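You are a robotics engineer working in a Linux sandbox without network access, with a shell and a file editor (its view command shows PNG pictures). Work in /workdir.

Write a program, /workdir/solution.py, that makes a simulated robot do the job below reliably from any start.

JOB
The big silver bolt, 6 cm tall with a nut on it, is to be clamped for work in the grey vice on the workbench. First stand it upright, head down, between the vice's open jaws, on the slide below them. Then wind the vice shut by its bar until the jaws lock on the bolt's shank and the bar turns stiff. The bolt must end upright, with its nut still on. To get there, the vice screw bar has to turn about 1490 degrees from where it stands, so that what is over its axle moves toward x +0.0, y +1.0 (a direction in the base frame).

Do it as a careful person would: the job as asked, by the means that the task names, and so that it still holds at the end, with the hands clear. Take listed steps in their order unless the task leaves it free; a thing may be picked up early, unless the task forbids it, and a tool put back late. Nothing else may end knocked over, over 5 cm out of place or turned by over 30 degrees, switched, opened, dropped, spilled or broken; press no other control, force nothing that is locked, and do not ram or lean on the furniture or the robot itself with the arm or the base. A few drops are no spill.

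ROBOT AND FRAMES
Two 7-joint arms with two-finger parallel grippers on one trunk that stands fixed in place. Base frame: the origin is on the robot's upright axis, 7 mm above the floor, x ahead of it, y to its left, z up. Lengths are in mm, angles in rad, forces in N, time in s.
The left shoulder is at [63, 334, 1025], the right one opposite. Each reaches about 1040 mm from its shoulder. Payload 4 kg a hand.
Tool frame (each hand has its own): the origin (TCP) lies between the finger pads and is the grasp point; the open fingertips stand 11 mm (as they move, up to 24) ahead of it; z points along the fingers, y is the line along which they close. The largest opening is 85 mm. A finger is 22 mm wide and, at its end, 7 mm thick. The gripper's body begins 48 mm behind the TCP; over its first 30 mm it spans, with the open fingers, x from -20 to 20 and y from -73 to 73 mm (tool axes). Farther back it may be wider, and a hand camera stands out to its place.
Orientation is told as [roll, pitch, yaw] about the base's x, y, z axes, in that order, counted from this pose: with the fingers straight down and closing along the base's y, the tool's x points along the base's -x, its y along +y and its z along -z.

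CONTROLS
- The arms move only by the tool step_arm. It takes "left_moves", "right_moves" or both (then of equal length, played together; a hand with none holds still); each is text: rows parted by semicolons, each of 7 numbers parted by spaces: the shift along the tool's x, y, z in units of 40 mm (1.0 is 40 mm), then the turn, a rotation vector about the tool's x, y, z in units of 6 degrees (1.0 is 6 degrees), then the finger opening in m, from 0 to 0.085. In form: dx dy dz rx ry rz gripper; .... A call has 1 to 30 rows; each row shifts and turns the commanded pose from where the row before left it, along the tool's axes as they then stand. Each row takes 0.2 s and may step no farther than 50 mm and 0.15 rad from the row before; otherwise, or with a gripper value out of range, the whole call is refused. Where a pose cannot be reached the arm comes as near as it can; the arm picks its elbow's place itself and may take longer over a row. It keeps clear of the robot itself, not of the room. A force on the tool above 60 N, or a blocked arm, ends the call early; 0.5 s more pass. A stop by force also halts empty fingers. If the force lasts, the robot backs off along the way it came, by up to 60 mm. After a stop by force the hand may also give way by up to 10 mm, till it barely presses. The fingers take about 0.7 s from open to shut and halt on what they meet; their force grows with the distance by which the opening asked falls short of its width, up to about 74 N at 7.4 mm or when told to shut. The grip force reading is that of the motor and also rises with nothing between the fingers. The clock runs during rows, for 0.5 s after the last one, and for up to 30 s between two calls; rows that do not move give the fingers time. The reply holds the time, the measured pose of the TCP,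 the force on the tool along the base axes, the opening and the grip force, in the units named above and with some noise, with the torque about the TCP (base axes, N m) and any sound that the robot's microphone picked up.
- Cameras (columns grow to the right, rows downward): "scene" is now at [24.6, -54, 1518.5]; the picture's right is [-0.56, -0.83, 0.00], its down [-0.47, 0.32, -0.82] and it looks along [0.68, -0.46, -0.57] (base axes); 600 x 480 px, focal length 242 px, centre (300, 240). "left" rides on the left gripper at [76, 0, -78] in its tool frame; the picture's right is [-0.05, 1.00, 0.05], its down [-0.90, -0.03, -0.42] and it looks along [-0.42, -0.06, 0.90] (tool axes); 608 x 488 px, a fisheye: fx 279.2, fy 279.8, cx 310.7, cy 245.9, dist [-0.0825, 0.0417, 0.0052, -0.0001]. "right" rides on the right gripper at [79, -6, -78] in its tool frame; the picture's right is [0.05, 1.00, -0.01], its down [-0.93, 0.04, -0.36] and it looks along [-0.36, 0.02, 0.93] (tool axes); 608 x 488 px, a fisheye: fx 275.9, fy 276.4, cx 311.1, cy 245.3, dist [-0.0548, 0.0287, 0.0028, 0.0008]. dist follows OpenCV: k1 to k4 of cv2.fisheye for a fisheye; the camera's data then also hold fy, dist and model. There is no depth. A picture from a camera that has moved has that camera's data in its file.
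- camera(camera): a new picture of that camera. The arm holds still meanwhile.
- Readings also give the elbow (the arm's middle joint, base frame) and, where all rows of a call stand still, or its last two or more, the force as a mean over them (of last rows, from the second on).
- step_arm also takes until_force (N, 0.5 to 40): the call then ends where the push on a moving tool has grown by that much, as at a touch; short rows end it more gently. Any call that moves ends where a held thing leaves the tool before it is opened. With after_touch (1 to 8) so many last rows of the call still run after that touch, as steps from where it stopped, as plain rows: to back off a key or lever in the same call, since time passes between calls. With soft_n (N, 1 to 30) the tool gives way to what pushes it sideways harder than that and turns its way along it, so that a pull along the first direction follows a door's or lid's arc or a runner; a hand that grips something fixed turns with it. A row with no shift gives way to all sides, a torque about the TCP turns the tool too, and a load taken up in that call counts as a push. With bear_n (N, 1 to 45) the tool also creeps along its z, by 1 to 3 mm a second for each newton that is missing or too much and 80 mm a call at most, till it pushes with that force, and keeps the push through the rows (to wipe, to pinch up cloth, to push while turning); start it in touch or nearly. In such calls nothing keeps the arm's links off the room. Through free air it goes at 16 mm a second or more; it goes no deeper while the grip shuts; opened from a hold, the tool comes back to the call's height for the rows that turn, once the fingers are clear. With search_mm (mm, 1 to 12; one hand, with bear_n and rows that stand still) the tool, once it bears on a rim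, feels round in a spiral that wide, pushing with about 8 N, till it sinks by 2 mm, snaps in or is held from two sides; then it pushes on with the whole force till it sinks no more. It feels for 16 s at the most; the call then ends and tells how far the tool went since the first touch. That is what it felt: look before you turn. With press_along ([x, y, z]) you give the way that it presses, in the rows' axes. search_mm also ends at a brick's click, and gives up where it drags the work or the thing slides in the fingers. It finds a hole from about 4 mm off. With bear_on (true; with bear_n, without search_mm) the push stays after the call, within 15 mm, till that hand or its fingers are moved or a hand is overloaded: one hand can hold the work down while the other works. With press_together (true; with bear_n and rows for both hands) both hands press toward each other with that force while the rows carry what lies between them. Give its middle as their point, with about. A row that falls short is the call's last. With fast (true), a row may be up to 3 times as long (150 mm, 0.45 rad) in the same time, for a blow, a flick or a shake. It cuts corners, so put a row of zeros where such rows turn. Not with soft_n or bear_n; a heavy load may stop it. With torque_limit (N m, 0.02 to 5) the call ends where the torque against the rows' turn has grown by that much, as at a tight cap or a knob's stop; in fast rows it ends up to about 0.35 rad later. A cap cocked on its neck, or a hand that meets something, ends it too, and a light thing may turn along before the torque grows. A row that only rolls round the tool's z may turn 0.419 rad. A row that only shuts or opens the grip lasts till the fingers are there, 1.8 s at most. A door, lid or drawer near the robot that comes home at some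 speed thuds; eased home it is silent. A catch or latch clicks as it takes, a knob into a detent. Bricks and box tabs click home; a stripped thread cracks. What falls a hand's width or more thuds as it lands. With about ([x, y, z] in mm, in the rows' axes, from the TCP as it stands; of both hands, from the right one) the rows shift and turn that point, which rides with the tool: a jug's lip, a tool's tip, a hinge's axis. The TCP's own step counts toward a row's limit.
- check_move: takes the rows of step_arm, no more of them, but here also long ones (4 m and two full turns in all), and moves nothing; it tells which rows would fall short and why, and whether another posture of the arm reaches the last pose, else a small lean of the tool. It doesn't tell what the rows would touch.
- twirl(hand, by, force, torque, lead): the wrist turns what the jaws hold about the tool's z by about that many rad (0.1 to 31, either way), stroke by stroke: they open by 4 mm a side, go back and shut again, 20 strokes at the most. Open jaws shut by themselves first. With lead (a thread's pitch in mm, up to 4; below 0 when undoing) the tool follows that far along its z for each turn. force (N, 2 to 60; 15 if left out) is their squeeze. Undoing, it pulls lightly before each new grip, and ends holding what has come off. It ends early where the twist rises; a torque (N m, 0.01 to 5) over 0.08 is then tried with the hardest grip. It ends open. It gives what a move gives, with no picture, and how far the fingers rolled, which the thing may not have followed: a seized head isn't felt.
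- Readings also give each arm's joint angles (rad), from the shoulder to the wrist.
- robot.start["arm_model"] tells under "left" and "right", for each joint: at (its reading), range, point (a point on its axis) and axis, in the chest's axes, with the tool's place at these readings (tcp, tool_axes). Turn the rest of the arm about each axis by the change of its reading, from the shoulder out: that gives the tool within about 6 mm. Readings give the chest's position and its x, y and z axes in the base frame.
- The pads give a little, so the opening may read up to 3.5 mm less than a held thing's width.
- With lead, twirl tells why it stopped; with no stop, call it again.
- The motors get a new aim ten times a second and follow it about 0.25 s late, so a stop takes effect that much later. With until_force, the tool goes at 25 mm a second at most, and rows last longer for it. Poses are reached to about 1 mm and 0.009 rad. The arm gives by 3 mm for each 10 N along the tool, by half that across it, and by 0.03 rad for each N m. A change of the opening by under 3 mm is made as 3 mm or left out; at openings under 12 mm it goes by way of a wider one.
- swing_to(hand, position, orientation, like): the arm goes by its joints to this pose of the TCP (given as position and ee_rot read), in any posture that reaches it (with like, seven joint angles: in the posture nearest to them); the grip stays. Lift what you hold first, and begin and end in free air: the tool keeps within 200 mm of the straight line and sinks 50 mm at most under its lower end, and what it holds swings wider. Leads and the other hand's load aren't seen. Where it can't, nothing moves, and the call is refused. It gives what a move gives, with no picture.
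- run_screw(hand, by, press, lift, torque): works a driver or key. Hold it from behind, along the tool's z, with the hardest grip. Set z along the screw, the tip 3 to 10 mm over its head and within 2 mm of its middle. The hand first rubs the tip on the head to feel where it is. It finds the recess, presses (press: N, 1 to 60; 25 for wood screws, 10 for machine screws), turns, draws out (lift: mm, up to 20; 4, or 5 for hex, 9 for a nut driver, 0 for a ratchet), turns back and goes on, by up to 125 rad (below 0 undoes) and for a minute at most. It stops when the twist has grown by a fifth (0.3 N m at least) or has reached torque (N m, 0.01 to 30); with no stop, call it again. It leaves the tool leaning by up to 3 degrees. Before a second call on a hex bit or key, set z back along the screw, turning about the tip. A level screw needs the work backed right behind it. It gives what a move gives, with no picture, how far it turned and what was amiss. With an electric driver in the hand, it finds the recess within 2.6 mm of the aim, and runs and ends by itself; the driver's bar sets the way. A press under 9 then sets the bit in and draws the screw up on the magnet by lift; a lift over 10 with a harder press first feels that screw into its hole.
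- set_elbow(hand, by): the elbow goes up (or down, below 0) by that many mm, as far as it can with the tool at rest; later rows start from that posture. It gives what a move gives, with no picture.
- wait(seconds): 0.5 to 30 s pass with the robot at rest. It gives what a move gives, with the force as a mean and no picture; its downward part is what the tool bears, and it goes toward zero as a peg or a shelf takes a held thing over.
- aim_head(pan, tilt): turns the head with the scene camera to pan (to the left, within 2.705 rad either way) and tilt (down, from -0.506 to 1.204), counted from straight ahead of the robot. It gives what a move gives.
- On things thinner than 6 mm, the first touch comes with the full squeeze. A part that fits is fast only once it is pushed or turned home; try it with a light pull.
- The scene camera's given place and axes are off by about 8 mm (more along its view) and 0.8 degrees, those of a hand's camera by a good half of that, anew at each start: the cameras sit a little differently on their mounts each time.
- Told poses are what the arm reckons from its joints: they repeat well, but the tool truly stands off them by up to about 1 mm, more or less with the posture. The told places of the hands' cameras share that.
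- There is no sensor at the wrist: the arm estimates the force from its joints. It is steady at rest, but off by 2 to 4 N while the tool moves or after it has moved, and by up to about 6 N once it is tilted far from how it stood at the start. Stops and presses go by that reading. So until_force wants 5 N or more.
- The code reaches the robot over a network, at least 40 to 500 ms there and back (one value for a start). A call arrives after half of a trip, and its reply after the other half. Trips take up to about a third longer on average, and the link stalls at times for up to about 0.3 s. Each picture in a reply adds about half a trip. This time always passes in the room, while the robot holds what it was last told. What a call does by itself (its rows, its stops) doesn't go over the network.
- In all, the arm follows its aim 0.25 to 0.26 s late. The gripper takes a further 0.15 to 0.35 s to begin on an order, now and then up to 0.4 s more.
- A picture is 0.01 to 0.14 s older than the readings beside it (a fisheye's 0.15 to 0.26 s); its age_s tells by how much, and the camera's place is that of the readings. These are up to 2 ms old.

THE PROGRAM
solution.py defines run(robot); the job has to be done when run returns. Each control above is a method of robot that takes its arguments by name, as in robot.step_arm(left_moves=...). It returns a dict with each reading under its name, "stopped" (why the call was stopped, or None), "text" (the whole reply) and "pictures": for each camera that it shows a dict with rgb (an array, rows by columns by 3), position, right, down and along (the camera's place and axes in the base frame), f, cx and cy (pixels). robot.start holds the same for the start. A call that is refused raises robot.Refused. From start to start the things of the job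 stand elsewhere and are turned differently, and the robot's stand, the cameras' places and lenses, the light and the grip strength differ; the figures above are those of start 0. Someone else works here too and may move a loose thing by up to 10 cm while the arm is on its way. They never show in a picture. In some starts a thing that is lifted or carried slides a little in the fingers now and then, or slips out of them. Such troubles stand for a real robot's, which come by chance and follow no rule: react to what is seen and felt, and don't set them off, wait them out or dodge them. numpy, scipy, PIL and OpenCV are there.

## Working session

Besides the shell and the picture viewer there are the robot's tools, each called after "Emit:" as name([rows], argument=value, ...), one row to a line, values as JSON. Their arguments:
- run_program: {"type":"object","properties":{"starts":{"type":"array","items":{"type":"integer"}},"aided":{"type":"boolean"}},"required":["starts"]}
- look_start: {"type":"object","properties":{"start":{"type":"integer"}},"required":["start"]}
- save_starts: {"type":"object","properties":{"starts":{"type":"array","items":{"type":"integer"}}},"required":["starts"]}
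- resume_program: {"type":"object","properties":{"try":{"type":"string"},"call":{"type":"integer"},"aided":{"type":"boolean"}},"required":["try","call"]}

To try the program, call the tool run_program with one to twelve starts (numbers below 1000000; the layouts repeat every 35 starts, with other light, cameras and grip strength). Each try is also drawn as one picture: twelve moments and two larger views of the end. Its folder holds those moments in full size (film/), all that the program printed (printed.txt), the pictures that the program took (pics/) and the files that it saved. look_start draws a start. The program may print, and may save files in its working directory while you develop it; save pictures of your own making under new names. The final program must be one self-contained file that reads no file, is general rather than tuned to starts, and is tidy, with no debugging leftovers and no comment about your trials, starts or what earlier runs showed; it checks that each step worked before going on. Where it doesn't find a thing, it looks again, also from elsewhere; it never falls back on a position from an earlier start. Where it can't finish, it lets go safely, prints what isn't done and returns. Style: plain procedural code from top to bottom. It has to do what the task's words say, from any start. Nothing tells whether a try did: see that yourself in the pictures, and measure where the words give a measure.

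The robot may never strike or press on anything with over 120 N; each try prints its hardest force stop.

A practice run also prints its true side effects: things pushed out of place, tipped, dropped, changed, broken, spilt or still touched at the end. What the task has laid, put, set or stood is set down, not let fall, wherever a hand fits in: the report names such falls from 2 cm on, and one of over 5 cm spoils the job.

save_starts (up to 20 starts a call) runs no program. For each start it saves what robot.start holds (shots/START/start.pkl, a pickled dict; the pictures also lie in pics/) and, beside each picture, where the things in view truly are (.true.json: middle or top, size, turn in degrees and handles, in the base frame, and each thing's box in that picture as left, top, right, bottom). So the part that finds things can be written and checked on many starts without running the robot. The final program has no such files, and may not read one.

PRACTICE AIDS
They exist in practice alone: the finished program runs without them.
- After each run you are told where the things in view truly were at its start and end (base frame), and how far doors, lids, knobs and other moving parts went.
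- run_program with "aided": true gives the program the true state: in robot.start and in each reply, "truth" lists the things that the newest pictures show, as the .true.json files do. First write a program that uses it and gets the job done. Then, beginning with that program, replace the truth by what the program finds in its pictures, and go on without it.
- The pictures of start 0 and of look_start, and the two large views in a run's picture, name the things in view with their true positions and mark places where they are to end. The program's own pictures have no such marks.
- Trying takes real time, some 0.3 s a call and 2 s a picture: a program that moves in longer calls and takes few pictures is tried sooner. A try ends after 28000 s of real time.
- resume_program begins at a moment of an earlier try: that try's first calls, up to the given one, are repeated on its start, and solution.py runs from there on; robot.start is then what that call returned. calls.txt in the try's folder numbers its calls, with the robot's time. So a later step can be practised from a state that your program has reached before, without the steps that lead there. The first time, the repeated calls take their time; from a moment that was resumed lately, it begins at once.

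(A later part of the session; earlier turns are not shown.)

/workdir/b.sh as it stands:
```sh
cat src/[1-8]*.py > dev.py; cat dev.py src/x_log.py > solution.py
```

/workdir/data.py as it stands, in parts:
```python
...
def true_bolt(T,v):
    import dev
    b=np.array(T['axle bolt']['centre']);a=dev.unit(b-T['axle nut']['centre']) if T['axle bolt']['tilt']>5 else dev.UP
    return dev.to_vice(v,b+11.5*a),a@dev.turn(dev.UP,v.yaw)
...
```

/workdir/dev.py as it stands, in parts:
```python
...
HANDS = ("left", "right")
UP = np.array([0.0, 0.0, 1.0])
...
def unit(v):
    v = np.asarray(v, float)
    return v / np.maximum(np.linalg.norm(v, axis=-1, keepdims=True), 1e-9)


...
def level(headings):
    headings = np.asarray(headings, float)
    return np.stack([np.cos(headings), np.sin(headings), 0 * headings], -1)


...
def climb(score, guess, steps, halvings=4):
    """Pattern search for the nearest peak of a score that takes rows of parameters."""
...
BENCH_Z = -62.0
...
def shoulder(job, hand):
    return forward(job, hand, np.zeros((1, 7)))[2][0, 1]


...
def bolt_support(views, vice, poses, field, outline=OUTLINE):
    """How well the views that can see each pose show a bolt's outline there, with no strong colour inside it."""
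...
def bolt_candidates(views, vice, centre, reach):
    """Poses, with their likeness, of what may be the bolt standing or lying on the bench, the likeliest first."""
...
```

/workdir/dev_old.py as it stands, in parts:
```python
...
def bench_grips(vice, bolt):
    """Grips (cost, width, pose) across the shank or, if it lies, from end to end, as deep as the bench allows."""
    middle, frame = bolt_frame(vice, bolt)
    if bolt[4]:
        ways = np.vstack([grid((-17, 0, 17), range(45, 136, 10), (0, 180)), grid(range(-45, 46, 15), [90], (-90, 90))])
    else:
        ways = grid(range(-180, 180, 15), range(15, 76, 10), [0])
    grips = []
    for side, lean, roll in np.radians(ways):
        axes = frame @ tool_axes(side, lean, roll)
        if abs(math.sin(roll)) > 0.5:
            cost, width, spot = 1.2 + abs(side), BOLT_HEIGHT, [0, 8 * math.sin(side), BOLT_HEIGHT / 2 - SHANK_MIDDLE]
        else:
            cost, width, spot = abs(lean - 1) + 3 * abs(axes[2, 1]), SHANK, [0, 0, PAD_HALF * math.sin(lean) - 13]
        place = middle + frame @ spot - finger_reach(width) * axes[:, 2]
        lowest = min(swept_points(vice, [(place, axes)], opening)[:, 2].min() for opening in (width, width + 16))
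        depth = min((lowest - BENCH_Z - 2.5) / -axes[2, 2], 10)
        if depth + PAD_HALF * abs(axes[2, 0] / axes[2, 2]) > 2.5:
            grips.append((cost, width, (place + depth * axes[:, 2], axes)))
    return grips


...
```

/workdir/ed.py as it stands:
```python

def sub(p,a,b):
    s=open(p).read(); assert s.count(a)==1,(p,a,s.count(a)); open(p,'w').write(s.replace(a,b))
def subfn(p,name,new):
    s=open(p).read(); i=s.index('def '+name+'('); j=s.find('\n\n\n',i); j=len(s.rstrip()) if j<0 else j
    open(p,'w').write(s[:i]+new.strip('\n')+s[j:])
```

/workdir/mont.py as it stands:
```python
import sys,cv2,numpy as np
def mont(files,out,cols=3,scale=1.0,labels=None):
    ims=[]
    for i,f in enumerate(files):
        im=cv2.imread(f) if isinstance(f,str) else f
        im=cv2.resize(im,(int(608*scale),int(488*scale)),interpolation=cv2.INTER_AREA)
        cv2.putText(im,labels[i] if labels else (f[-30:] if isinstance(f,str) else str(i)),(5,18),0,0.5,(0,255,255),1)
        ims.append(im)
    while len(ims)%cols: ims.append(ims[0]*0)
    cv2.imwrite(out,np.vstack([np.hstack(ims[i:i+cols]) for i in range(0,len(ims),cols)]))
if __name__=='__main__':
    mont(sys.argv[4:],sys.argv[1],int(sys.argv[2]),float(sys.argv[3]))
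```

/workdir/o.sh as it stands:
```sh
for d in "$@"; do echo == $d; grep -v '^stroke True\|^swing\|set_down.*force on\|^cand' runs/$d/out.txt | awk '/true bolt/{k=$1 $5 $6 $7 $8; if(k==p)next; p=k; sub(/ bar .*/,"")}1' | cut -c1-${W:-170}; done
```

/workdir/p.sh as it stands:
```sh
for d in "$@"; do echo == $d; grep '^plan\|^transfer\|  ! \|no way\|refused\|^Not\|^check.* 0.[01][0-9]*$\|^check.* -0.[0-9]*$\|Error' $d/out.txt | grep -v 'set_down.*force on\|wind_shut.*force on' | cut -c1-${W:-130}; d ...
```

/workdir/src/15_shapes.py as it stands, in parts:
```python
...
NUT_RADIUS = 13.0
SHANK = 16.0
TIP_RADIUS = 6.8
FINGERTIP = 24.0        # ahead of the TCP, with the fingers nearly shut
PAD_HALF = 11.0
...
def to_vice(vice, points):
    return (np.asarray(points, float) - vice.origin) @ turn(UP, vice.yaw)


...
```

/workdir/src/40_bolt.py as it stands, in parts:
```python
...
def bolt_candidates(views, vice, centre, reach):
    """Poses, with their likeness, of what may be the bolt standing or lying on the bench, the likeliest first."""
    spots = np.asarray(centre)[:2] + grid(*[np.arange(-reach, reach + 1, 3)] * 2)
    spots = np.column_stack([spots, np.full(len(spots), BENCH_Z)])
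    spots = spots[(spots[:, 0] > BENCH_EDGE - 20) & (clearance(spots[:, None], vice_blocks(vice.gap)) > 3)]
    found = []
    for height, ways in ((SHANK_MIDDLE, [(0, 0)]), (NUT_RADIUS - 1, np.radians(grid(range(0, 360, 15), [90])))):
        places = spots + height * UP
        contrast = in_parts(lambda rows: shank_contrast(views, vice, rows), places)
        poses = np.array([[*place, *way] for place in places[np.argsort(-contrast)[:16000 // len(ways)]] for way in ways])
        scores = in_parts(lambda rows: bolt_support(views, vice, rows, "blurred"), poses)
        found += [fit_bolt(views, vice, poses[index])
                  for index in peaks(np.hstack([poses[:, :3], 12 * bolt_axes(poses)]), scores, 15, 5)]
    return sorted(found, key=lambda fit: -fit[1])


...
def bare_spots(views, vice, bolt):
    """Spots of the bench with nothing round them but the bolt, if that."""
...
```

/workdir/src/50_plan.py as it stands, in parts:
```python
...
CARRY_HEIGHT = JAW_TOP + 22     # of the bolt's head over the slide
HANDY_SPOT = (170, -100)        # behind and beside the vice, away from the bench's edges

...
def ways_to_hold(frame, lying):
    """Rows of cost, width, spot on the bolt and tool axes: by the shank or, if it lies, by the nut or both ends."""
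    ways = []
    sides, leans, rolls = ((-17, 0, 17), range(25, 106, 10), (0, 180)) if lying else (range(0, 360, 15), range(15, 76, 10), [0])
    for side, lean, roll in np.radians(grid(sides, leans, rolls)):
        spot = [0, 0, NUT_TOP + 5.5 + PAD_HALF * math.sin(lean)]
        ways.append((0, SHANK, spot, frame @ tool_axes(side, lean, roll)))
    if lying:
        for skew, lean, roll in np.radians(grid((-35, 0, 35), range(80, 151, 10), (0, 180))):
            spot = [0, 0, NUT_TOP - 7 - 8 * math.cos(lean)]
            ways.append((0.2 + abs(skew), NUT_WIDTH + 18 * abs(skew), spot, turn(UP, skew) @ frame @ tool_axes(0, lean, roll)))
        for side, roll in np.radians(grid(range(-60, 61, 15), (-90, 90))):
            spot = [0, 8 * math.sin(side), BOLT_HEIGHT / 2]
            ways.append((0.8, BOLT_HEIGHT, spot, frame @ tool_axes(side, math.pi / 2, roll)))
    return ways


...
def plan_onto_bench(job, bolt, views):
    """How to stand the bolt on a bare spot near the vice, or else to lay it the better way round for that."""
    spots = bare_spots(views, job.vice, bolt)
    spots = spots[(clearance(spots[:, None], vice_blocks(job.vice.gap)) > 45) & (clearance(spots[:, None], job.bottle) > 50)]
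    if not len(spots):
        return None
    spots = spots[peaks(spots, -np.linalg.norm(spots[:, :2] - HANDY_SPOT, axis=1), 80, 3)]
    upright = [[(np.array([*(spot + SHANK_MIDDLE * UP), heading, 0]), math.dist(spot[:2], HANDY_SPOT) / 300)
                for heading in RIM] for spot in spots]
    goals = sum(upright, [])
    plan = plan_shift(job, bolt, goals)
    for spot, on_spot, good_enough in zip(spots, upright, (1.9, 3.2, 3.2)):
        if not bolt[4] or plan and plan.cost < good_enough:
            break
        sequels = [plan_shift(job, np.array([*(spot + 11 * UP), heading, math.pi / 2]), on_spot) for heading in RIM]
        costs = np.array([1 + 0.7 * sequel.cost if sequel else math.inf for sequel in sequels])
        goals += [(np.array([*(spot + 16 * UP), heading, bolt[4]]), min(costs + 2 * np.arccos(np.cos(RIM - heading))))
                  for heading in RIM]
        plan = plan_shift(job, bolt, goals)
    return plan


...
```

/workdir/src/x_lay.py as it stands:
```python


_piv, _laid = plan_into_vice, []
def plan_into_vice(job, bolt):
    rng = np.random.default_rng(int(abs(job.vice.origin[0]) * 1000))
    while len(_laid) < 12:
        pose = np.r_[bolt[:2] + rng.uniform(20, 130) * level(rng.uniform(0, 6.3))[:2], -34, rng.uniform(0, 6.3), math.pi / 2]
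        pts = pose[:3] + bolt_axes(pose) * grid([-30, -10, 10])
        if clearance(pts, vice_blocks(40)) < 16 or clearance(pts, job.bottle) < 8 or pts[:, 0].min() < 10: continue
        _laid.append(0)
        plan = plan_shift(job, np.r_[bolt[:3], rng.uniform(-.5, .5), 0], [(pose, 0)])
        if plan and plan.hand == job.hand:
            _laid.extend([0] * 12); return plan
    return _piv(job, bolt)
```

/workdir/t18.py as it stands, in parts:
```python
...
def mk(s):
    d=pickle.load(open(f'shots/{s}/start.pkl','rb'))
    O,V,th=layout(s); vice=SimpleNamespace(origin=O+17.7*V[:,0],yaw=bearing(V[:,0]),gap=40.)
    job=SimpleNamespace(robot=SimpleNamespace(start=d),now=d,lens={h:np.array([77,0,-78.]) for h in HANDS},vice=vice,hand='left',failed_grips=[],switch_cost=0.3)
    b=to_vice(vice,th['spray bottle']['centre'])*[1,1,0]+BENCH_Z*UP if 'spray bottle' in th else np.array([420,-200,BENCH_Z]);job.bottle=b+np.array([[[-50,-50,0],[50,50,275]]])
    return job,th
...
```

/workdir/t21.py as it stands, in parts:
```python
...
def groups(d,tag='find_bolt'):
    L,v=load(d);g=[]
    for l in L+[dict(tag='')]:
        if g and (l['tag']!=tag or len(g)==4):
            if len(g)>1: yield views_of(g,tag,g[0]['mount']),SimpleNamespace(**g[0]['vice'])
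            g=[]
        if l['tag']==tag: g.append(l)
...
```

```bash
cd /workdir && W=135 sh o.sh 018_start3 018_start15 018_start31 018_start9 | grep -v '^check\|still_there\|^fit' | sed 's/array//; s/  */ /g'; sh p.sh runs/018_start37 runs/018_start7 runs/018_start17 runs/018_start0;  grep '! ' runs/018_start0/out.txt | tail -5
```

```text
== 018_start3
 find_bolt 81.7 true bolt [ 273.4 -122.9 -32.2] 0
bolt [ 272. -123.1875] 4 [([273.4, -123.6, -20.5, 0.0, 0.0], 0.43), ([218.1, -192.1, -20.5, 0.0, 0.0], 0.22), ([308.5, 55.4, -57.9,
plan left (16.0, 0.0, 45, ([186.5, -32. , -34. , 3.9, 1.6]), array([55., 38.])) 1.48
seated [ -0.3 -1.1 -11.1]
 ! let_go 139.3 [ -0.3 -0.3 -27.3] [184. -37. 100.] [1.2, 1.0, 0.4] 32.4 [0.848, 0.958, 0.541, 0.67, 0.047, 2.053, 1.302]
transfer True [184. -37. 100.]
 find_bolt 145.9 true bolt [194.2 -17.9 -51.2] 97
bolt [184.32280476 -37.31945516] 4 [([185.4, -25.9, -53.2, 3.7, 1.7], 0.56), ([185.6, -25.8, -52.8, 0.6, 1.5], 0.39), ([309.1, 53.9, -5
plan left (16.0, 0.0, 45, ([ 170. , -100. , -46. , 3.4, 1.7]), array([3., 3.])) 1.85
seated [-0.5 -0.2 -7.3]
transfer True [171. -99. 127.]
 find_bolt 217.0 true bolt [180.4 -96.6 -51.2] 97
bolt [171.45162611 -99.30245896] 4 [([169.5, -100.1, -51.9, 3.4, 1.6], 0.56), ([168.8, -99.9, -44.9, 0.3, 1.5], 0.39), ([172.3, -95.2, 
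plan left (16.0, 0.0, 45, ([ 170. , -100. , -20.5, 3.9, 0. ]), array([29., 65.])) 1.24
seated [-0.5 -0.6 0.2]
transfer True [183. -87. 127.]
 find_bolt 282.4 true bolt [168.4 -98.8 -32.2] 0
bolt [182.52429661 -86.77544942] 4 [([168.2, -100.2, -20.5, 0.0, 0.0], 0.43), ([310.3, 53.8, -57.5, 6.4, 2.1], 0.23), ([229.7, -173.7, 
plan left [0. 8.] 0.01
 ! transfer 328.2 row 5 (left hand): the held thing left the tool [136.9 39.1 -0. ] [104. -67. 142.] [0.2, 0.9, 0.3] 0.0 
transfer False [104. -67. 142.]
 find_bolt 342.2 true bolt [154.7 -31.1 -50.2] 90
bolt [103.90561732 -67.48443426] 4 [([157.1, -19.9, -52.6, 1.4, 1.5], 0.62), ([156.5, -20.1, -49.2, 4.6, 1.6], 0.39), ([142.5, -40.4, -
Not done: the bolt is where neither hand can take it; it is not in the vice, and the vice is not wound shut.
== 018_start15
 find_bolt 84.3 true bolt [ 264.5 -153.9 -32.9] 0
bolt [ 260.75 -154.3125] 4 [([262.2, -153.8, -20.5, 0.0, 0.0], 0.46), ([247.4, -208.8, -56.2, 6.2, 1.5], 0.18), ([387.6, -130.2, -20.
plan left (16.0, 0.0, 45, ([ 258.1, -236.1, -34. , 1.4, 1.6]), array([65., 50.])) 2.04
seated [0.4 0.5 5. ]
transfer True [ 250. -231. 127.]
 find_bolt 153.7 true bolt [ 325.1 -271.2 -51.9] 97
bolt [ 250.48532913 -231.44140907] 4 [([331.2, -263.2, -51.5, 0.8, 1.6], 0.52), ([329.5, -260.2, -46.1, 4.0, 1.6], 0.31), ([312.5, -278
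plan right (35.995574287564274, 0.81, 45, ([ 110. , -160. , -46. , 1.8, 1.6]), array([41., 41.])) 4.34
 find_bolt 251.2 true bolt [ 322.6 -271. -49.4] 97
bolt [ 331.23532913 -263.19140907] 4 [([331.7, -262.7, -50.2, 0.8, 1.6], 0.4), ([333.2, -261.2, -48.9, 3.9, 1.6], 0.24), ([474.2, -326.
plan right (35.995574287564274, 0.81, 45, ([ 110. , -160. , -46. , 1.8, 1.6]), array([41., 41.])) 5.67
 ! take_bolt 294.3 [ 0.6 -0.1 7. ] [ 306. -280. -29.] [-3.6, -3.2, 4.8] 52.8 [0.298, 1.148, 0.215, 0.644, -0.349, 0.651, 0.22]
 ! take_bolt 297.8 [ 0.1 1.3 -6.6] [ 231. -292. 125.] [0.1, -1.7, -1.9] 52.4 [0.34, 0.817, 0.267, 0.843, -0.333, 0.81, 0.213]
bolt [ 331.73532913 -262.69140907] 4 [([332.0, -263.1, -51.7, 0.8, 1.6], 0.4), ([333.2, -260.5, -48.1, 4.0, 1.6], 0.25), ([312.9, -281.
plan right (25.0, 0.2, 45, ([ 110. , -160. , -46. , 1.3, 1.6]), array([59., 59.])) 6.27
seated [ 1. -0.2 -5.1]
transfer True [ 100. -200. 127.]
 find_bolt 382.0 true bolt [ 108.2 -171.9 -49.4] 97
bolt [ 100.478366 -199.57213001] 4 [([111.7, -159.3, -54.5, 1.3, 1.4], 0.45), ([110.7, -158.4, -48.3, 4.5, 1.6], 0.39), ([105.5, -182
plan right (35.995574287564274, 0.81, 45, ([ 170. , -180. , -46. , 1.8, 1.4]), array([60., 60.])) 4.57
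 ! take_bolt 428.5 [0.7 1.5 6.5] [ 84. -198. -33.] [-1.5, -4.7, 7.2] 52.8 [-0.435, 1.161, -1.087, 1.777, -0.412, -0.264, 1.487]
 ! take_bolt 431.6 [ 0.6 -2. -4.8] [ 11. -253. 107.] [-0.8, -1.3, -2.5] 52.4 [-0.688, 0.728, -1.157, 1.906, -0.524, 0.035, 1.312]
bolt [ 111.665866 -159.32213001] 4 [([111.0, -159.8, -51.9, 1.3, 1.5], 0.5), ([110.7, -159.0, -48.3, 4.5, 1.6], 0.45), ([105.2, -182.
plan left (16.0, 0.0, 45, ([ 170. , -100. , -20.5, 0.3, 0. ]), array([42., 45.])) 2.29
 find_bolt 521.9 true bolt [ 110.4 -172.5 -51.5] 97
bolt [ 111.040866 -159.75963001] 4 [([111.4, -162.3, -53.8, 1.3, 1.6], 0.6), ([111.0, -161.9, -50.0, 4.5, 1.4], 0.45), ([113.2, -149.
plan left (60.0, 1.11, 45, ([ 170. , -180. , -46. , 1.8, 1.6]), array([30., 30.])) 3.83
seated [ 0.5 -0.5 -3.2]
 ! let_go 584.9 [ -1.6 1. -50.4] [ 166. -191. 77.] [0.3, 0.5, 0.2] 76.0 [0.621, 1.206, 0.312, 0.038, 0.087, 1.543, -0.935]
transfer True [ 166. -191. 77.]
 find_bolt 595.8 true bolt [ 174.7 -191.7 -50.5] 91
bolt [ 166.34443803 -190.90367468] 4 [([170.8, -182.2, -52.6, 1.8, 1.6], 0.61), ([170.8, -183.5, -51.5, 5.0, 1.3], 0.39), ([177.0, -204
plan left (16.0, 0.0, 45, ([ 170. , -100. , -20.5, 0.3, 0. ]), array([36., 55.])) 1.12
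 ! transfer 632.8 row 8 (left hand): the held thing left the tool [ 0.3 0. -6.5] [ 169. -173. 5.] [-0.7, 1.3, -0.7] 0.0 
transfer False [ 169. -173. 127.]
 find_bolt 642.9 true bolt [ 209.4 -160.4 -51.5] 97
bolt [ 168.51260459 -173.13434566] 4 [([204.1, -150.7, -53.9, 2.0, 1.6], 0.57), ([204.3, -151.4, -53.2, 5.0, 1.4], 0.43), ([233.5, -214
plan left (16.0, 0.0, 45, ([ 170. , -100. , -20.5, 0.3, 0. ]), array([39., 55.])) 1.17
 ! transfer 685.2 row 22 (left hand): the held thing left the tool [ 7.3 -2.3 -3. ] [ 157. -108. 32.] [1.1, 0.3, 1.5] 0.0 
transfer False [ 157. -108. 127.]
 find_bolt 696.3 true bolt [148.7 -63.1 -50.5] 90
bolt [ 157.26604171 -108.40402183] 4 [([146.1, -51.5, -49.8, 1.6, 1.4], 0.55), ([146.3, -51.5, -48.1, 4.8, 1.7], 0.45), ([142.8, -80.9,
Not done: the bolt is where neither hand can take it; it is not in the vice, and the vice is not wound shut.
== 018_start31
 find_bolt 86.5 true bolt [190.1 -54.3 -32.6] 0
bolt [188.375 -53.8125] 4 [([189.1, -53.9, -20.5, 0.0, 0.0], 0.4), ([178.6, -47.3, -20.5, 0.0, 0.0], 0.15), ([318.1, -268.4, -38.4, 3.
plan right (16.0, 0.0, 45, ([146.7, -97.4, -34. , 5. , 1.6]), array([55., 55.])) 2.13
seated [-0.2 -0.1 -9.1]
transfer True [ 140. -103. 127.]
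 find_bolt 148.3 true bolt [149. -82.1 -50.6] 90
bolt [ 139.93375742 -103.17794525] 4 [([151.7, -93.9, -52.1, 5.1, 1.6], 0.5), ([151.7, -93.9, -52.1, 5.1, 1.6], 0.5), ([150.7, -94.4, -
Not done: the bolt is where neither hand can take it; it is not in the vice, and the vice is not wound shut.
== 018_start9
 find_bolt 90.7 true bolt [213.4 -92.4 -31.7] 0
bolt [213.875 -92.25 ] 4 [([214.2, -92.3, -20.5, 0.0, 0.0], 0.54), ([212.1, -208.8, -20.5, 0.0, 0.0], 0.18), ([307.2, 56.9, -56.6, 5.8,
plan right (16.0, 0.0, 45, ([251.7, -18.8, -34. , 3.4, 1.6]), array([55., 38.])) 2.42
seated [ 0.8 -0.1 -10. ]
 ! let_go 158.0 [ -2.9 -1.2 -41.4] [249. -25. 86.] [0.7, 0.2, -0.5] 32.4 [0.269, 1.251, -0.387, 0.019, 0.705, 1.293, 2.192]
transfer True [249. -25. 86.]
 find_bolt 173.6 true bolt [263.6 -12. -50.7] 97
bolt [248.53683414 -25.1212771 ] 4 [([254.3, -12.8, -56.4, 3.3, 1.7], 0.56), ([255.0, -13.7, -50.9, 0.1, 1.4], 0.4), ([208.9, -217.0, -
Not done: the bolt is where neither hand can take it; it is not in the vice, and the vice is not wound shut.
== runs/018_start37
plan left (16.0, 0.0, 45, array([261.2, -78.2, -34. ,   0.8,   1.6]), array([45., 52.])) 1.24
   ! take_bolt 108.9 row 2 (left hand): force on [-15.3 -10.1  20.6] [204. -66.   4.] [1.6, 2.2, 4.5] 32.0 
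plan left [-90.  20.] 0.36
transfer True [-24.  -0. 127.]
   ! sweep 428.0 row 23 (right hand): force on [-0.7  4.9 21.6] [-94.  58.  -4.] [-0.6, -0.3, 2.1] 0.0 
   ! sweep 429.3 row 2 (right hand): force on [-0.1  4.5 20.7] [-94.  57.  -5.] [-1.4, -1.2, 2.5] 0.0 
== runs/018_start7
plan left [-45.  56.] 1.02
transfer True [-31.   0. 127.]
   ! sweep 393.0 row 24 (right hand): force on [-2.1  1.1 20.7] [-100.   56.   -6.] [-3.5, -1.1, 1.6] 0.0 
   ! sweep 394.3 row 2 (right hand): force on [-0.5  0.5 20.7] [-99.  55.  -6.] [-3.9, -1.6, 2.1] 0.0 
== runs/018_start17
plan left (16.0, 0.0, 45, array([ 137. , -209.8,  -34. ,    2.5,    1.6]), array([45., 47.])) 1.73
plan left [15. 40.] 0.61
transfer True [-28.   0. 127.]
   ! sweep 381.0 row 24 (left hand): force on [ 0.5  4.7 20.4] [-98.  59.  -6.] [-1.8, -0.3, 0.5] 0.0 
   ! sweep 382.4 row 2 (left hand): force on [ 0.2  3.6 20.3] [-98.  58.  -6.] [-2.2, -0.4, 0.3] 0.0 
== runs/018_start0
plan right (16.0, 0.0, 45, array([ 171. , -123.5,  -34. ,    1.9,    1.6]), array([55., 38.])) 1.7
plan right [-60.  12.] 0.19
transfer True [-23.   1. 127.]
   ! sweep 390.6 row 23 (right hand): force on [ 4.2  3.3 23.3] [-93.  57.  -3.] [0.1, -0.4, 1.2] 0.0 
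   ! sweep 391.9 row 2 (right hand): force on [ 3.6  2.7 23. ] [-94.  57.  -3.] [0.0, -1.1, 1.5] 0.0 
   ! set_down 191.3 row 3 (right hand): force on [-1.2  1.2 14.5] [-23.   1.  79.] [-0.3, 0.9, 1.4] 14.4 
   ! set_down 192.7 row 4 (right hand): force on [-1.2  1.2 40.5] [-23.   1.  79.] [0.0, 1.0, 1.3] 14.4 
   ! sweep 390.6 row 23 (right hand): force on [ 4.2  3.3 23.3] [-93.  57.  -3.] [0.1, -0.4, 1.2] 0.0 
   ! sweep 391.9 row 2 (right hand): force on [ 3.6  2.7 23. ] [-94.  57.  -3.] [0.0, -1.1, 1.5] 0.0 
```

```bash
cd /workdir && W=115 sh o.sh 018_start37 018_start17 018_start0 | grep -v '^fit\|wind_shut\|sweep\|^stroke\|between\|^tip' | sed 's/array//; s/  */ /g'; cat t21.py
```

```text
== 018_start37
 find_bolt 78.0 true bolt [231.3 -70.6 -31.9] 0
bolt [232.0625 -71.25 ] 4 [([231.4, -70.9, -20.5, 0.0, 0.0], 0.45), ([223.0, -60.2, -20.5, 0.0, 0.0], 0.21), ([281
plan left (16.0, 0.0, 45, ([261.2, -78.2, -34. , 0.8, 1.6]), array([45., 52.])) 1.24
 still_there 106.7 true bolt [231.3 -70.6 -31.9] 0
check [-0.9 -0.8 0. 0. 0. ] 0.35
 ! take_bolt 108.9 row 2 (left hand): force on [-15.3 -10.1 20.6] [204. -66. 4.] [1.6, 2.2, 4.5] 32.0 
 find_bolt 119.4 true bolt [231.3 -70.6 -31.9] 0
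bolt [231.4375 -70.9375] 4 [([231.8, -71.4, -20.5, 0.0, 0.0], 0.44), ([222.8, -63.5, -20.5, 0.0, 0.0], 0.21), ([307
plan left [-90. 20.] 0.36
 still_there 148.6 true bolt [231.3 -70.6 -31.9] 0
check [-0.8 0.9 0. 0. 0. ] 0.37
check [-0.4 0.2 0. 0. 0. ] 0.58
seated [-0.2 -0.3 -0.2]
transfer True [-24. -0. 127.]
Done: the bolt stands clamped in the vice.
== 018_start17
 find_bolt 81.8 true bolt [ 40.3 -147.2 -31.4] 0
bolt [ 40.8125 -148.3125] 4 [([40.8, -147.2, -20.5, 0.0, 0.0], 0.55), ([186.4, -352.0, -40.2, 1.8, 1.0], 0.2), ([2
plan left (16.0, 0.0, 45, ([ 137. , -209.8, -34. , 2.5, 1.6]), array([45., 47.])) 1.73
 still_there 112.2 true bolt [ 40.3 -147.2 -31.4] 0
check [-0.2 -0.2 0. 0. 0. ] 0.48
check [-0.2 -0.2 0. 0. 0. ] 0.45
 find_bolt 130.8 true bolt [ 40.3 -146.2 -31.4] 0
bolt [ 40.75 -147.25] 4 [([40.7, -147.1, -20.5, 0.0, 0.0], 0.49), ([123.6, -265.2, -50.9, -0.1, 1.7], 0.23), ([32.
plan left [15. 40.] 0.61
 still_there 158.1 true bolt [ 40.3 -146.2 -31.4] 0
check [ 0.2 -0.2 0. 0. 0. ] 0.56
check [ 0.4 -0.2 0. 0. 0. ] 0.23
seated [ 0.9 0.4 -0.9]
transfer True [-28. 0. 127.]
Done: the bolt stands clamped in the vice.
== 018_start0
 find_bolt 88.8 true bolt [ 168.9 -101.2 -30.2] 0
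bolt [ 167.1875 -100.5 ] 4 [([167.5, -100.8, -20.5, 0.0, 0.0], 0.49), ([159.8, -170.5, -20.5, 0.0, 0.0], 0.15), (
plan right (16.0, 0.0, 45, ([ 171. , -123.5, -34. , 1.9, 1.6]), array([55., 38.])) 1.7
 still_there 120.9 true bolt [ 168.9 -101.2 -30.2] 0
check [ 2.4 -0.4 0. 0. 0. ] 0.46
check [ 1.7 -0.4 0. 0. 0. ] 0.41
 find_bolt 141.2 true bolt [ 167.9 -100.2 -30.2] 0
bolt [ 167.5 -100.75] 4 [([167.4, -99.9, -20.5, 0.0, 0.0], 0.51), ([159.4, -170.2, -20.5, 0.0, 0.0], 0.17), ([305.
plan right [-60. 12.] 0.19
 still_there 172.1 true bolt [ 167.9 -100.2 -30.2] 0
check [-0.2 -0.4 0. 0. 0. ] 0.57
check [ 0.2 -0.9 0. 0. 0. ] 0.53
seated [-1.2 1.2 20.5]
transfer True [-23. 1. 127.]
Done: the bolt stands clamped in the vice.
from data import *
from dev import *
from mont import mont
import sys
np.set_printoptions(suppress=True,precision=2,legacy='1.25')
def groups(d,tag='find_bolt'):
    L,v=load(d);g=[]
    for l in L+[dict(tag='')]:
        if g and (l['tag']!=tag or len(g)==4):
            if len(g)>1: yield views_of(g,tag,g[0]['mount']),SimpleNamespace(**g[0]['vice'])
            g=[]
        if l['tag']==tag: g.append(l)
if __name__=='__main__':
  ims=[];lab=[]
  for d in sys.argv[1:]:
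    for V,vice in groups(d):
        if V[0].T['axle bolt']['tilt']<5: continue
        b,a=true_bolt(V[0].T,vice);F=bolt_candidates(V,vice,b,100)
        print(d,b,F[0][0][:3]-b,round(math.degrees(math.acos(min(1,bolt_axes(F[0][0])@a)))),round(math.degrees(F[0][0][4]-math.acos(a[2]))),[(round(float(s),2),int(np.linalg.norm(p[:3]-b)),round(bolt_axes(p)@a,1)) for p,s in F[:3]])
        for w in (V*2)[:4]:
            c=project(w,from_vice(vice,b-11*a)); k=2;h=55
            M=np.array([[k,0,(h-c[0])*k],[0,k,(h-c[1])*k]]);ims.append(cv2.warpAffine(w.rgb.astype(np.uint8)[...,::-1],M,(2*h*k,2*h*k),flags=cv2.INTER_CUBIC));lab.append('')
  cv2.imwrite('v/a.png',np.vstack([np.hstack((ims+ims[:4])[i:i+8]) for i in range(0,len(ims),8)]))
```

```bash
cd /workdir && cat > t26.py <<'E'
from t21 import *
import glob,os,pickle
R=[]
def fit(V,vice,pose,kz,kt):
    def sc(rows):
        return bolt_support(V,vice,rows,'sharp')-kz*np.minimum(np.abs(rows[:,2]-BENCH_Z-12.5-28*np.cos(rows[:,4])),8)-kt*np.abs(rows[:,4]-1.62)
    return climb(sc,pose,[1.5,1.5,1.5,.1,.1],3)[0]
for d in ['016_start0','016_start3','017_start3','017_start37','017_start22','017_start25','018_start3','018_start15','018_start9','018_start31']:
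    last=None
    for V,vice in groups(d):
        if V[0].T['axle bolt']['tilt']<5: continue
        b,a=true_bolt(V[0].T,vice)
        if last is not None and np.linalg.norm(b-last)<4: continue
        last=b
        F=bolt_candidates(V,vice,b,30); p0=F[0][0].copy(); p0[2]=-50;p0[4]=math.pi/2
        r=[]
        for p in [F[0][0]]+[fit(V,vice,p0,*k) for k in ((0.01,0.1),(0.02,0.2),(0.04,0.2),(0.03,0.5))]:
            e=p[:3]-b; r.append([e@level(p[3]),e@level(p[3]+1.571),e[2],math.degrees(np.cross(unit(a*[1,1,0]),level(p[3]))[2]),math.degrees(p[4]-math.acos(a[2]))])
        R.append(r)
        if a[2]>0.08: print(d,b,np.array(r)[:,[2,4]].round().tolist())
R=np.array(R);print(len(R));print(R.mean(0));print(R.std(0));print(np.abs(R).max(0))
E
grep -A8 'def true_bolt' data.py; timeout 570 python t26.py
```

```text
def true_bolt(T,v):
    import dev
    b=np.array(T['axle bolt']['centre']);a=dev.unit(b-T['axle nut']['centre']) if T['axle bolt']['tilt']>5 else dev.UP
    return dev.to_vice(v,b+11.5*a),a@dev.turn(dev.UP,v.yaw)
def sets(runs):
    """view sets with one true bolt pose"""
    M=pickle.load(open('m2.pkl','rb'))
    for d in runs:
        L,v=load(d)
016_start0 [ 149.45 -159.54  -39.91] [[-3.0, 2.0], [-4.0, 2.0], [-5.0, 3.0], [-5.0, 3.0], [-6.0, 5.0]]
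017_start3 [ 174.57 -167.34  -46.  ] [[-1.0, -5.0], [-3.0, 7.0], [-4.0, 9.0], [-4.0, 9.0], [-5.0, 11.0]]
017_start3 [ 179.19 -166.39  -45.4 ] [[-2.0, 3.0], [-2.0, 4.0], [-2.0, 4.0], [-2.0, 4.0], [-3.0, 6.0]]
017_start3 [ 185.48 -162.71  -45.4 ] [[-2.0, -4.0], [0.0, 0.0], [-5.0, 11.0], [-5.0, 11.0], [-6.0, 12.0]]
39
[[-0.04 -0.4  -1.07 -0.32 -3.51]
 [-0.22 -0.29  0.58 -0.4  -0.77]
 [-0.21 -0.28  0.44 -0.38 -0.33]
 [-0.21 -0.3   0.35 -0.42 -0.15]
 [-0.19 -0.29  0.1  -0.4   0.33]]
[[0.94 1.25 1.96 2.01 4.56]
 [0.86 1.33 1.88 1.8  3.18]
 [0.91 1.37 2.04 1.95 3.65]
 [0.91 1.38 2.06 1.92 3.57]
 [0.94 1.35 2.12 1.99 3.86]]
[[ 2.48  3.    4.71  5.69 18.67]
 [ 2.05  2.95  4.27  4.53  7.39]
 [ 2.61  2.95  5.17  5.17 10.79]
 [ 2.61  2.95  5.17  5.17 10.79]
 [ 2.87  3.01  5.77  5.17 11.51]]
```

```bash
cd /workdir && python - <<'E'
from ed import *
P='src/50_plan.py'
sub(P,'''    spots = bare_spots(views, job.vice, bolt)
''','''    if bolt[4]:
        bolt = np.array([*bolt[:2], max(bolt[2], BENCH_Z + LYING_HEIGHT), bolt[3], math.pi / 2])
    spots = bare_spots(views, job.vice, bolt)
''')
sub(P,'(spot + 11 * UP)','(spot + LYING_HEIGHT * UP)')
sub(P,'(spot + 16 * UP), heading, bolt[4]]','(spot + (LYING_HEIGHT + 5) * UP), heading, math.pi / 2]')
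sub(P,'NUT_TOP + 5.5 + PAD_HALF * math.sin(lean)]','NUT_TOP + 5.5 + PAD_HALF * math.sin(lean) + (0 if lying else 8 * math.cos(lean))]')
sub('src/15_shapes.py','SHANK = 16.0\n','SHANK = 16.0\nLYING_HEIGHT = 11.0     # of the shank\'s axis over the bench\n')
sub('src/40_bolt.py','(NUT_RADIUS - 1, np','(LYING_HEIGHT, np')
E
sh b.sh; cat > t25.py <<'E'
from t18 import *
for s,b in ((3,[157.1, -19.9, -52.6, 1.4, 1.5]),(15,[146.1, -51.5, -49.8, 1.6, 1.4]),(31,[151.7, -93.9, -52.1, 5.1, 1.6]),(9,[254.3, -12.8, -56.4, 3.3, 1.7]),(3,[134,-84,-51,1.5,1.6]),(7,[197.6, -86.5, -51. , 5.5, 1.6]),(29,[150.2, -18.2, -51. , 1.7, 1.6]),(31,[209.4, 23.1, -51. , 2.7, 1.6]),(24,[295.3, -42.8, -51. , 4.7, 1.6])):
    job,th=mk(s); b=np.array(b); p=plan_onto_bench(job,b,[]); print(s,b,[to_vice(job.vice,shoulder(job,h))[:2].round() for h in HANDS],p and (p.hand,p.way,round(p.cost,1)))
E
python t25.py | sed 's/array//g; s/  */ /g'
```

```text
3 [157.1 -19.9 -52.6 1.4 1.5] [([ 32., 447.]), ([-432., -37.])] ('left', (60.0, 0.8, 120, ([ 170. , -100. , -46. , 0.8, 1.6]), ([3., 3.])), 2.7)
15 [146.1 -51.5 -49.8 1.6 1.4] [([-505., 251.]), ([-579., -416.])] None
31 [151.7 -93.9 -52.1 5.1 1.6] [([-638., 289.]), ([-557., -376.])] ('right', (16.0, 1.46, 45, ([ 170. , -100. , -20.5, 0.8, 0. ]), ([30., 65.])), 3.5)
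9 [254.3 -12.8 -56.4 3.3 1.7] [([-696., -358.]), ([-177., -783.])] ('right', (16.0, 1.46, 45, ([ 170. , -100. , -20.5, 1.8, 0. ]), ([48., 45.])), 3.0)
3 [134. -84. -51. 1.5 1.6] [([ 32., 447.]), ([-432., -37.])] ('left', (25.0, 0.2, 80, ([ 170. , -100. , -46. , 0.8, 1.6]), ([10., 10.])), 2.2)
7 [197.6 -86.5 -51. 5.5 1.6] [([-220., 686.]), ([-656., 176.])] ('left', (25.0, 0.2, 45, ([ 170. , -100. , -46. , 5.5, 1.6]), ([30., 30.])), 8.0)
29 [150.2 -18.2 -51. 1.7 1.6] [([-663., -174.]), ([-220., -678.])] None
31 [209.4 23.1 -51. 2.7 1.6] [([-638., 289.]), ([-557., -376.])] ('right', (60.0, 0.8, 45, ([ 170. , -100. , -46. , 2.9, 1.6]), ([45., 45.])), 6.1)
24 [295.3 -42.8 -51. 4.7 1.6] [([-614., 221.]), ([-540., -446.])] None
```

```bash
cd /workdir && sed -i 's/HANDY_SPOT = (170, -100)/HANDY_SPOT = (180, -140)/' src/50_plan.py && sh b.sh; cat src/x_lay.py >> solution.py
```

```text
(no output)
```

Emit:
run_program(starts=[3,37,15,17,31,9], aided=true)

```text
start 3: the program ran to its end; ended at 655 s after 241 calls; force stops 0; side effects: none; picture: runs/019_start3/film.png
truly, at the start (base frame, mm): axle bolt middle [629.0, 93.0, 888.0], turned -17.0 degrees; vice screw bar middle [266.0, -87.0, 904.0], turned to 2280.0 degrees (shut 0.0, open 200.0); ink pad middle [499.0, 596.0, 964.0], turned -22.0 degrees; rubber stamp middle [576.0, 741.0, 997.0], turned -36.0 degrees; pivot plate card middle [390.0, 764.0, 958.0], turned -34.0 degrees; link rod card middle [284.0, 834.0, 958.0], turned -51.0 degrees; scouring pad middle [676.0, -191.0, 863.0]; top tool cabinet drawer middle [347.0, 797.0, 870.0], slid to 0.0 (shut 0.0, open 375.0); vice jaw middle [336.0, -19.0, 920.0], slid to 38.0 (shut 0.0, open 80.0); grease brush middle [610.0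, -11.0, 866.0], turned 22.0 degrees; second tool cabinet drawer middle [347.0, 797.0, 777.0], slid to 0.0 (shut 0.0, open 375.0)
truly, at the end (base frame, mm): axle bolt middle [342.0, -14.0, 950.0], turned -1.0 degrees; vice screw bar middle [285.0, -69.0, 904.0], turned to 702.3 degrees (shut 0.0, open 200.0)
truly, parts that move: vice screw bar turns from 0 (shut) to 200 (open) degrees: 2280 at the start, 702.3 to 2280 on the way, 702.3 at the end; top tool cabinet drawer slides from 0 (shut) to 375 (open) mm: 0 at the start, 0 to 0 on the way, 0 at the end; vice jaw slides from 0 (shut) to 80 (open) mm: 38 at the start, 11.7 to 38 on the way, 11.7 at the end; second tool cabinet drawer slides from 0 (shut) to 375 (open) mm: 0 at the start, 0 to 0 on the way, 0 at the end; spray bottle trigger turns from 0 (shut) to 20 (open) degrees: -0 at the start, -0 to -0 on the way, -0 at the end; cleaner power switch turns from -9 (shut) to 9 (open) degrees: -9 at the start, -9 to -9 on the way, -9 at the end; cleaner start button slides from 0 (shut) to 2 (open) mm: -0 at the start, -0 to -0 on the way, -0 at the end; cleaner lid turns from 0 (shut) to 105 (open) degrees: -0 at the start, -0 to -0 on the way, -0 at the end
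Done: the bolt stands clamped in the vice.

start 37: the program ran to its end; ended at 679 s after 261 calls; force stops 0; side effects: none; picture: runs/019_start37/film.png
truly, at the start (base frame, mm): axle bolt middle [754.0, 84.0, 884.0], turned -107.0 degrees; vice jaws top [524.0, -36.0, 916.0], turned -47.0 degrees; vice screw bar middle [455.0, -101.0, 900.0], turned to 2280.0 degrees (shut 0.0, open 200.0); vice jaw middle [526.0, -34.0, 917.0], slid to 38.0 (shut 0.0, open 80.0); axle nut middle [754.0, 84.0, 871.0], turned -107.0 degrees
truly, at the end (base frame, mm): axle bolt middle [532.0, -28.0, 946.0], turned -152.0 degrees; vice screw bar middle [474.0, -83.0, 900.0], turned to 702.5 degrees (shut 0.0, open 200.0)
truly, parts that move: vice screw bar turns from 0 (shut) to 200 (open) degrees: 2280 at the start, 702.5 to 2280 on the way, 702.5 at the end; vice jaw slides from 0 (shut) to 80 (open) mm: 38 at the start, 11.7 to 38 on the way, 11.7 at the end; spray bottle trigger turns from 0 (shut) to 20 (open) degrees: -0 at the start, -0 to -0 on the way, -0 at the end; cleaner power switch turns from -9 (shut) to 9 (open) degrees: -9 at the start, -9 to -9 on the way, -9 at the end; cleaner start button slides from 0 (shut) to 2 (open) mm: -0 at the start, -0 to -0 on the way, -0 at the end
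Done: the bolt stands clamped in the vice.

start 15: the program ran to its end; ended at 901 s after 357 calls; force stops 0; side effects: none; picture: runs/019_start15/film.png
truly, at the start (base frame, mm): axle bolt middle [868.0, 17.0, 896.0], turned 36.0 degrees; vice screw bar middle [478.0, 129.0, 912.0], turned to 2280.0 degrees (shut 0.0, open 200.0); vice jaw middle [574.0, 140.0, 928.0], slid to 38.0 (shut 0.0, open 80.0)
truly, at the end (base frame, mm): axle bolt middle [583.0, 139.0, 958.0], turned -159.0 degrees; vice jaws top [571.0, 140.0, 928.0], turned -84.0 degrees; vice screw bar middle [504.0, 132.0, 912.0], turned to 702.4 degrees (shut 0.0, open 200.0)
truly, parts that move: vice screw bar turns from 0 (shut) to 200 (open) degrees: 2280 at the start, 702.4 to 2280 on the way, 702.4 at the end; vice jaw slides from 0 (shut) to 80 (open) mm: 38 at the start, 11.7 to 38 on the way, 11.7 at the end; spray bottle trigger turns from 0 (shut) to 20 (open) degrees: -0 at the start, -0 to -0 on the way, -0 at the end; cleaner power switch turns from -9 (shut) to 9 (open) degrees: -9 at the start, -9 to -9 on the way, -9 at the end; cleaner start button slides from 0 (shut) to 2 (open) mm: -0 at the start, -0 to -0 on the way, -0 at the end; cleaner timer dial turns from 0 (shut) to 180 (open) degrees: 0 at the start, 0 to 0 on the way, 0 at the end; cleaner lid turns from 0 (shut) to 105 (open) degrees: -0 at the start, -0 to -0 on the way, -0 at the end
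Done: the bolt stands clamped in the vice.

start 17: the program ran to its end; ended at 368 s after 137 calls; force stops 0; side effects: none; picture: runs/019_start17/film.png
truly, at the start (base frame, mm): axle bolt middle [771.0, -3.0, 900.0], turned 155.0 degrees; vice jaws top [715.0, 146.0, 932.0], turned -91.0 degrees; vice screw bar middle [620.0, 147.0, 916.0], turned to 2280.0 degrees (shut 0.0, open 200.0)
truly, at the end (base frame, mm): axle bolt middle [726.0, 146.0, 962.0], turned -166.0 degrees; vice jaws top [715.0, 146.0, 932.0], turned -91.0 degrees; vice screw bar middle [647.0, 147.0, 916.0], turned to 702.8 degrees (shut 0.0, open 200.0)
truly, parts that move: vice screw bar turns from 0 (shut) to 200 (open) degrees: 2280 at the start, 702.8 to 2280 on the way, 702.8 at the end; vice jaw slides from 0 (shut) to 80 (open) mm: 38 at the start, 11.7 to 38 on the way, 11.7 at the end; spray bottle trigger turns from 0 (shut) to 20 (open) degrees: -0 at the start, -0 to -0 on the way, -0 at the end
Done: the bolt stands clamped in the vice.

start 31: the program ran to its end; ended at 494 s after 193 calls; force stops 0; side effects: none; picture: runs/019_start31/film.png
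truly, at the start (base frame, mm): axle bolt middle [841.0, -105.0, 883.0], turned 93.0 degrees; vice screw bar middle [548.0, -15.0, 900.0], turned to 2280.0 degrees (shut 0.0, open 200.0); vice jaw middle [644.0, -27.0, 916.0], slid to 38.0 (shut 0.0, open 80.0); scouring pad middle [727.0, -399.0, 859.0]
truly, at the end (base frame, mm): axle bolt middle [652.0, -28.0, 945.0], turned 8.0 degrees; vice jaws top [641.0, -26.0, 916.0], turned -97.0 degrees; vice screw bar middle [574.0, -18.0, 900.0], turned to 703.1 degrees (shut 0.0, open 200.0)
truly, parts that move: vice screw bar turns from 0 (shut) to 200 (open) degrees: 2280 at the start, 703.1 to 2280 on the way, 703.1 at the end; vice jaw slides from 0 (shut) to 80 (open) mm: 38 at the start, 11.7 to 38 on the way, 11.7 at the end; spray bottle trigger turns from 0 (shut) to 20 (open) degrees: -0 at the start, -0 to -0 on the way, -0 at the end; cleaner power switch turns from -9 (shut) to 9 (open) degrees: -9 at the start, -9 to -9 on the way, -9 at the end; cleaner start button slides from 0 (shut) to 2 (open) mm: -0 at the start, -0 to -0 on the way, -0 at the end; cleaner timer dial turns from 0 (shut) to 180 (open) degrees: 0 at the start, 0 to 0 on the way, 0 at the end; cleaner lid turns from 0 (shut) to 105 (open) degrees: -0 at the start, -0 to -0 on the way, -0 at the end
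Done: the bolt stands clamped in the vice.

start 9: the program ran to its end; ended at 686 s after 259 calls; force stops 0; side effects: none; picture: runs/019_start9/film.png
truly, at the start (base frame, mm): axle bolt middle [842.0, -202.0, 892.0], turned 156.0 degrees; vice screw bar middle [707.0, 110.0, 908.0], turned to 2280.0 degrees (shut 0.0, open 200.0); scouring pad middle [570.0, -291.0, 867.0]
truly, at the end (base frame, mm): axle bolt middle [775.0, 29.0, 954.0], turned 54.0 degrees; vice screw bar middle [724.0, 89.0, 908.0], turned to 702.8 degrees (shut 0.0, open 200.0)
truly, parts that move: vice screw bar turns from 0 (shut) to 200 (open) degrees: 2280 at the start, 702.8 to 2280 on the way, 702.8 at the end; vice jaw slides from 0 (shut) to 80 (open) mm: 38 at the start, 11.7 to 38 on the way, 11.7 at the end; spray bottle trigger turns from 0 (shut) to 20 (open) degrees: -0 at the start, -0 to -0 on the way, -0 at the end; cleaner power switch turns from -9 (shut) to 9 (open) degrees: -9 at the start, -9 to -9 on the way, -9 at the end; cleaner start button slides from 0 (shut) to 2 (open) mm: -0 at the start, -0 to -0 on the way, -0 at the end; cleaner timer dial turns from 0 (shut) to 180 (open) degrees: 0 at the start, 0 to 0 on the way, 0 at the end; cleaner lid turns from 0 (shut) to 105 (open) degrees: -0 at the start, -0 to -0 on the way, -0 at the end
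Done: the bolt stands clamped in the vice.
```

```bash
cd /workdir && sh p.sh runs/019* | grep -v sweep | sed 's/array//g; s/  */ /g' | cut -c1-110
```

```text
== runs/019_start15
plan left (16.0, 0.0, 45, ([ 216.6, -109.2, -34. , 1. , 1.6]), ([55., 55.])) 1.58
transfer True [216. -98. 127.]
plan left (60.0, 0.8, 45, ([ 170. , -140. , -46. , 1.8, 1.6]), ([30., 30.])) 3.06
 ! transfer 188.2 row 10 (left hand): the held thing left the tool [ 0. 0.6 -3.4] [ 219. -122. 3.] [-0.3, 0.5,
transfer False [ 219. -123. 127.]
plan left (16.0, 1.46, 45, ([ 170. , -140. , -20.5, 0.8, 0. ]), ([39., 55.])) 2.64
 ! transfer 245.9 row 6 (left hand): the held thing left the tool [ 0.4 0.1 -19. ] [223. -94. -3.] [-0.9, 2.9,
 ! let_go 251.1 [ -1.9 -0.6 -31.6] [221. -94. 96.] [0.1, -0.1, -1.4] 31.9 [0.113, 1.216, 0.065, 0.042, -0.651,
transfer False [221. -94. 96.]
plan left (60.0, 0.8, 45, ([ 170. , -140. , -46. , 1.8, 1.6]), ([30., 30.])) 3.04
 ! transfer 298.8 row 1 (left hand): the held thing left the tool [49.8 46.2 -5.9] [ 225. -111. 5.] [-1.2, 0.6
transfer False [ 225. -111. 127.]
plan left (60.0, 0.8, 45, ([ 170. , -140. , -46. , 1.8, 1.6]), ([30., 30.])) 3.1
 ! let_go 364.5 [ -1.7 1.1 -21.7] [ 170. -150. 106.] [-0.1, -0.6, 1.1] 76.8 [0.593, 1.164, 0.613, 0.028, -0.18
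transfer True [ 170. -150. 106.]
plan left (16.0, 0.0, 45, ([ 170. , -140. , -20.5, 0.3, 0. ]), ([35., 55.])) 1.11
transfer True [ 153. -145. 127.]
plan left [-30. 20.] 0.27
 ! transfer 471.2 row 10 (left hand): the held thing left the tool [ 0.6 0.4 -102.5] [ 168. -139. 45.] [-0.8, 
transfer False [ 168. -139. 127.]
plan left (16.0, 0.0, 45, ([ 170. , -140. , -20.5, 5. , 0. ]), ([45., 45.])) 1.16
 ! transfer 525.3 row 7 (left hand): the held thing left the tool [ 0.1 0.3 -12.1] [ 85. -147. -2.] [0.6, 0.1,
transfer False [ 85. -147. 127.]
plan left (16.0, 0.0, 45, ([ 170. , -140. , -20.5, 5. , 0. ]), ([45., 45.])) 1.15
transfer True [ 166. -125. 127.]
plan left [-30. 20.] 0.27
transfer True [-23. -1. 127.]
== runs/019_start17
plan left [-45. 24.] 0.42
transfer True [-25. 0. 127.]
== runs/019_start3
plan left (16.0, 0.0, 170, ([ 331.2, -155.1, -34. , 0.6, 1.6]), ([55., 45.])) 2.11
transfer True [ 335. -145. 127.]
plan left (35.995574287564274, 0.81, 170, ([ 170. , -120. , -46. , 0.8, 1.6]), ([20., 20.])) 2.99
transfer True [ 148. -137. 127.]
plan left (16.0, 0.0, 45, ([ 170. , -120. , -20.5, 0.3, 0. ]), ([35., 55.])) 1.32
 ! transfer 281.8 row 8 (left hand): the held thing left the tool [-1.5 0.2 -8.6] [ 178. -131. 2.] [2.7, -0.2,
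transfer False [ 178. -131. 127.]
plan left (16.0, 0.0, 45, ([ 170. , -120. , -20.5, 0.3, 0. ]), ([35., 55.])) 1.07
transfer True [ 153. -125. 127.]
plan left [0. 8.] 0.01
transfer True [-21. 0. 127.]
== runs/019_start31
plan right (16.0, 0.0, 45, ([201. , -14.1, -34. , 4.7, 1.6]), ([45., 52.])) 1.35
transfer True [196. -24. 127.]
plan right (16.0, 1.46, 45, ([ 170. , -100. , -20.5, 5.5, 0. ]), ([48., 45.])) 2.78
transfer True [152. -90. 127.]
plan right [ 0. 20.] 0.21
transfer True [-24. 1. 127.]
== runs/019_start37
plan left (16.0, 0.0, 45, ([175. , -58.2, -34. , 0.1, 1.6]), ([45., 52.])) 1.22
transfer True [185. -52. 127.]
plan right (16.0, 0.0, 45, ([ 170. , -100. , -46. , 0.3, 1.6]), ([15., 15.])) 3.38
plan right (16.0, 0.0, 45, ([ 90. , -140. , -46. , 4.5, 1.6]), ([15., 15.])) 3.53
 ! let_go 308.1 [ -0.9 -0.6 -54.7] [ 91. -132. 73.] [-1.0, 1.1, 1.2] 32.3 [0.531, 1.183, 0.335, 0.04, -0.051, 
transfer True [ 91. -132. 73.]
plan right (16.0, 1.46, 45, ([ 170. , -100. , -20.5, 5. , 0. ]), ([48., 45.])) 2.77
transfer True [160. -84. 127.]
 ! travel 379.6 [-2.9 1.2 -2.5] [121. 16. 132.] [0.8, 0.7, 2.2] 84.8 [1.086, 0.857, 0.737, 0.777, -0.098, 1.36
plan right [ 0. 20.] 0.2
transfer True [-24. 0. 127.]
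 ! wind_shut 608.9 [ 2. 3.3 -1.2] [-92. -97. 109.] [-0.3, 0.5, 1.5] 0.0 [-0.012, 0.363, -0.393, 1.545, 0.028, 
== runs/019_start9
plan right (16.0, 0.0, 45, ([ 126.7, -157. , -34. , 0.1, 1.6]), ([55., 55.])) 1.49
transfer True [ 136. -163. 127.]
plan right (60.0, 0.8, 45, ([ 190. , -140. , -46. , 5. , 1.6]), ([15., 15.])) 2.97
 ! let_go 222.0 [ -1. -0.4 -74. ] [ 187. -130. 53.] [0.5, -0.6, 0.7] 76.3 [0.248, 1.216, -0.108, 0.019, 0.311,
transfer True [ 187. -130. 53.]
plan right (16.0, 0.0, 45, ([ 170. , -140. , -20.5, 0.3, 0. ]), ([35., 55.])) 1.11
transfer True [ 155. -143. 127.]
plan left [15. 40.] 0.87
plan left [15. 40.] 0.57
transfer True [-29. 1. 127.]
```

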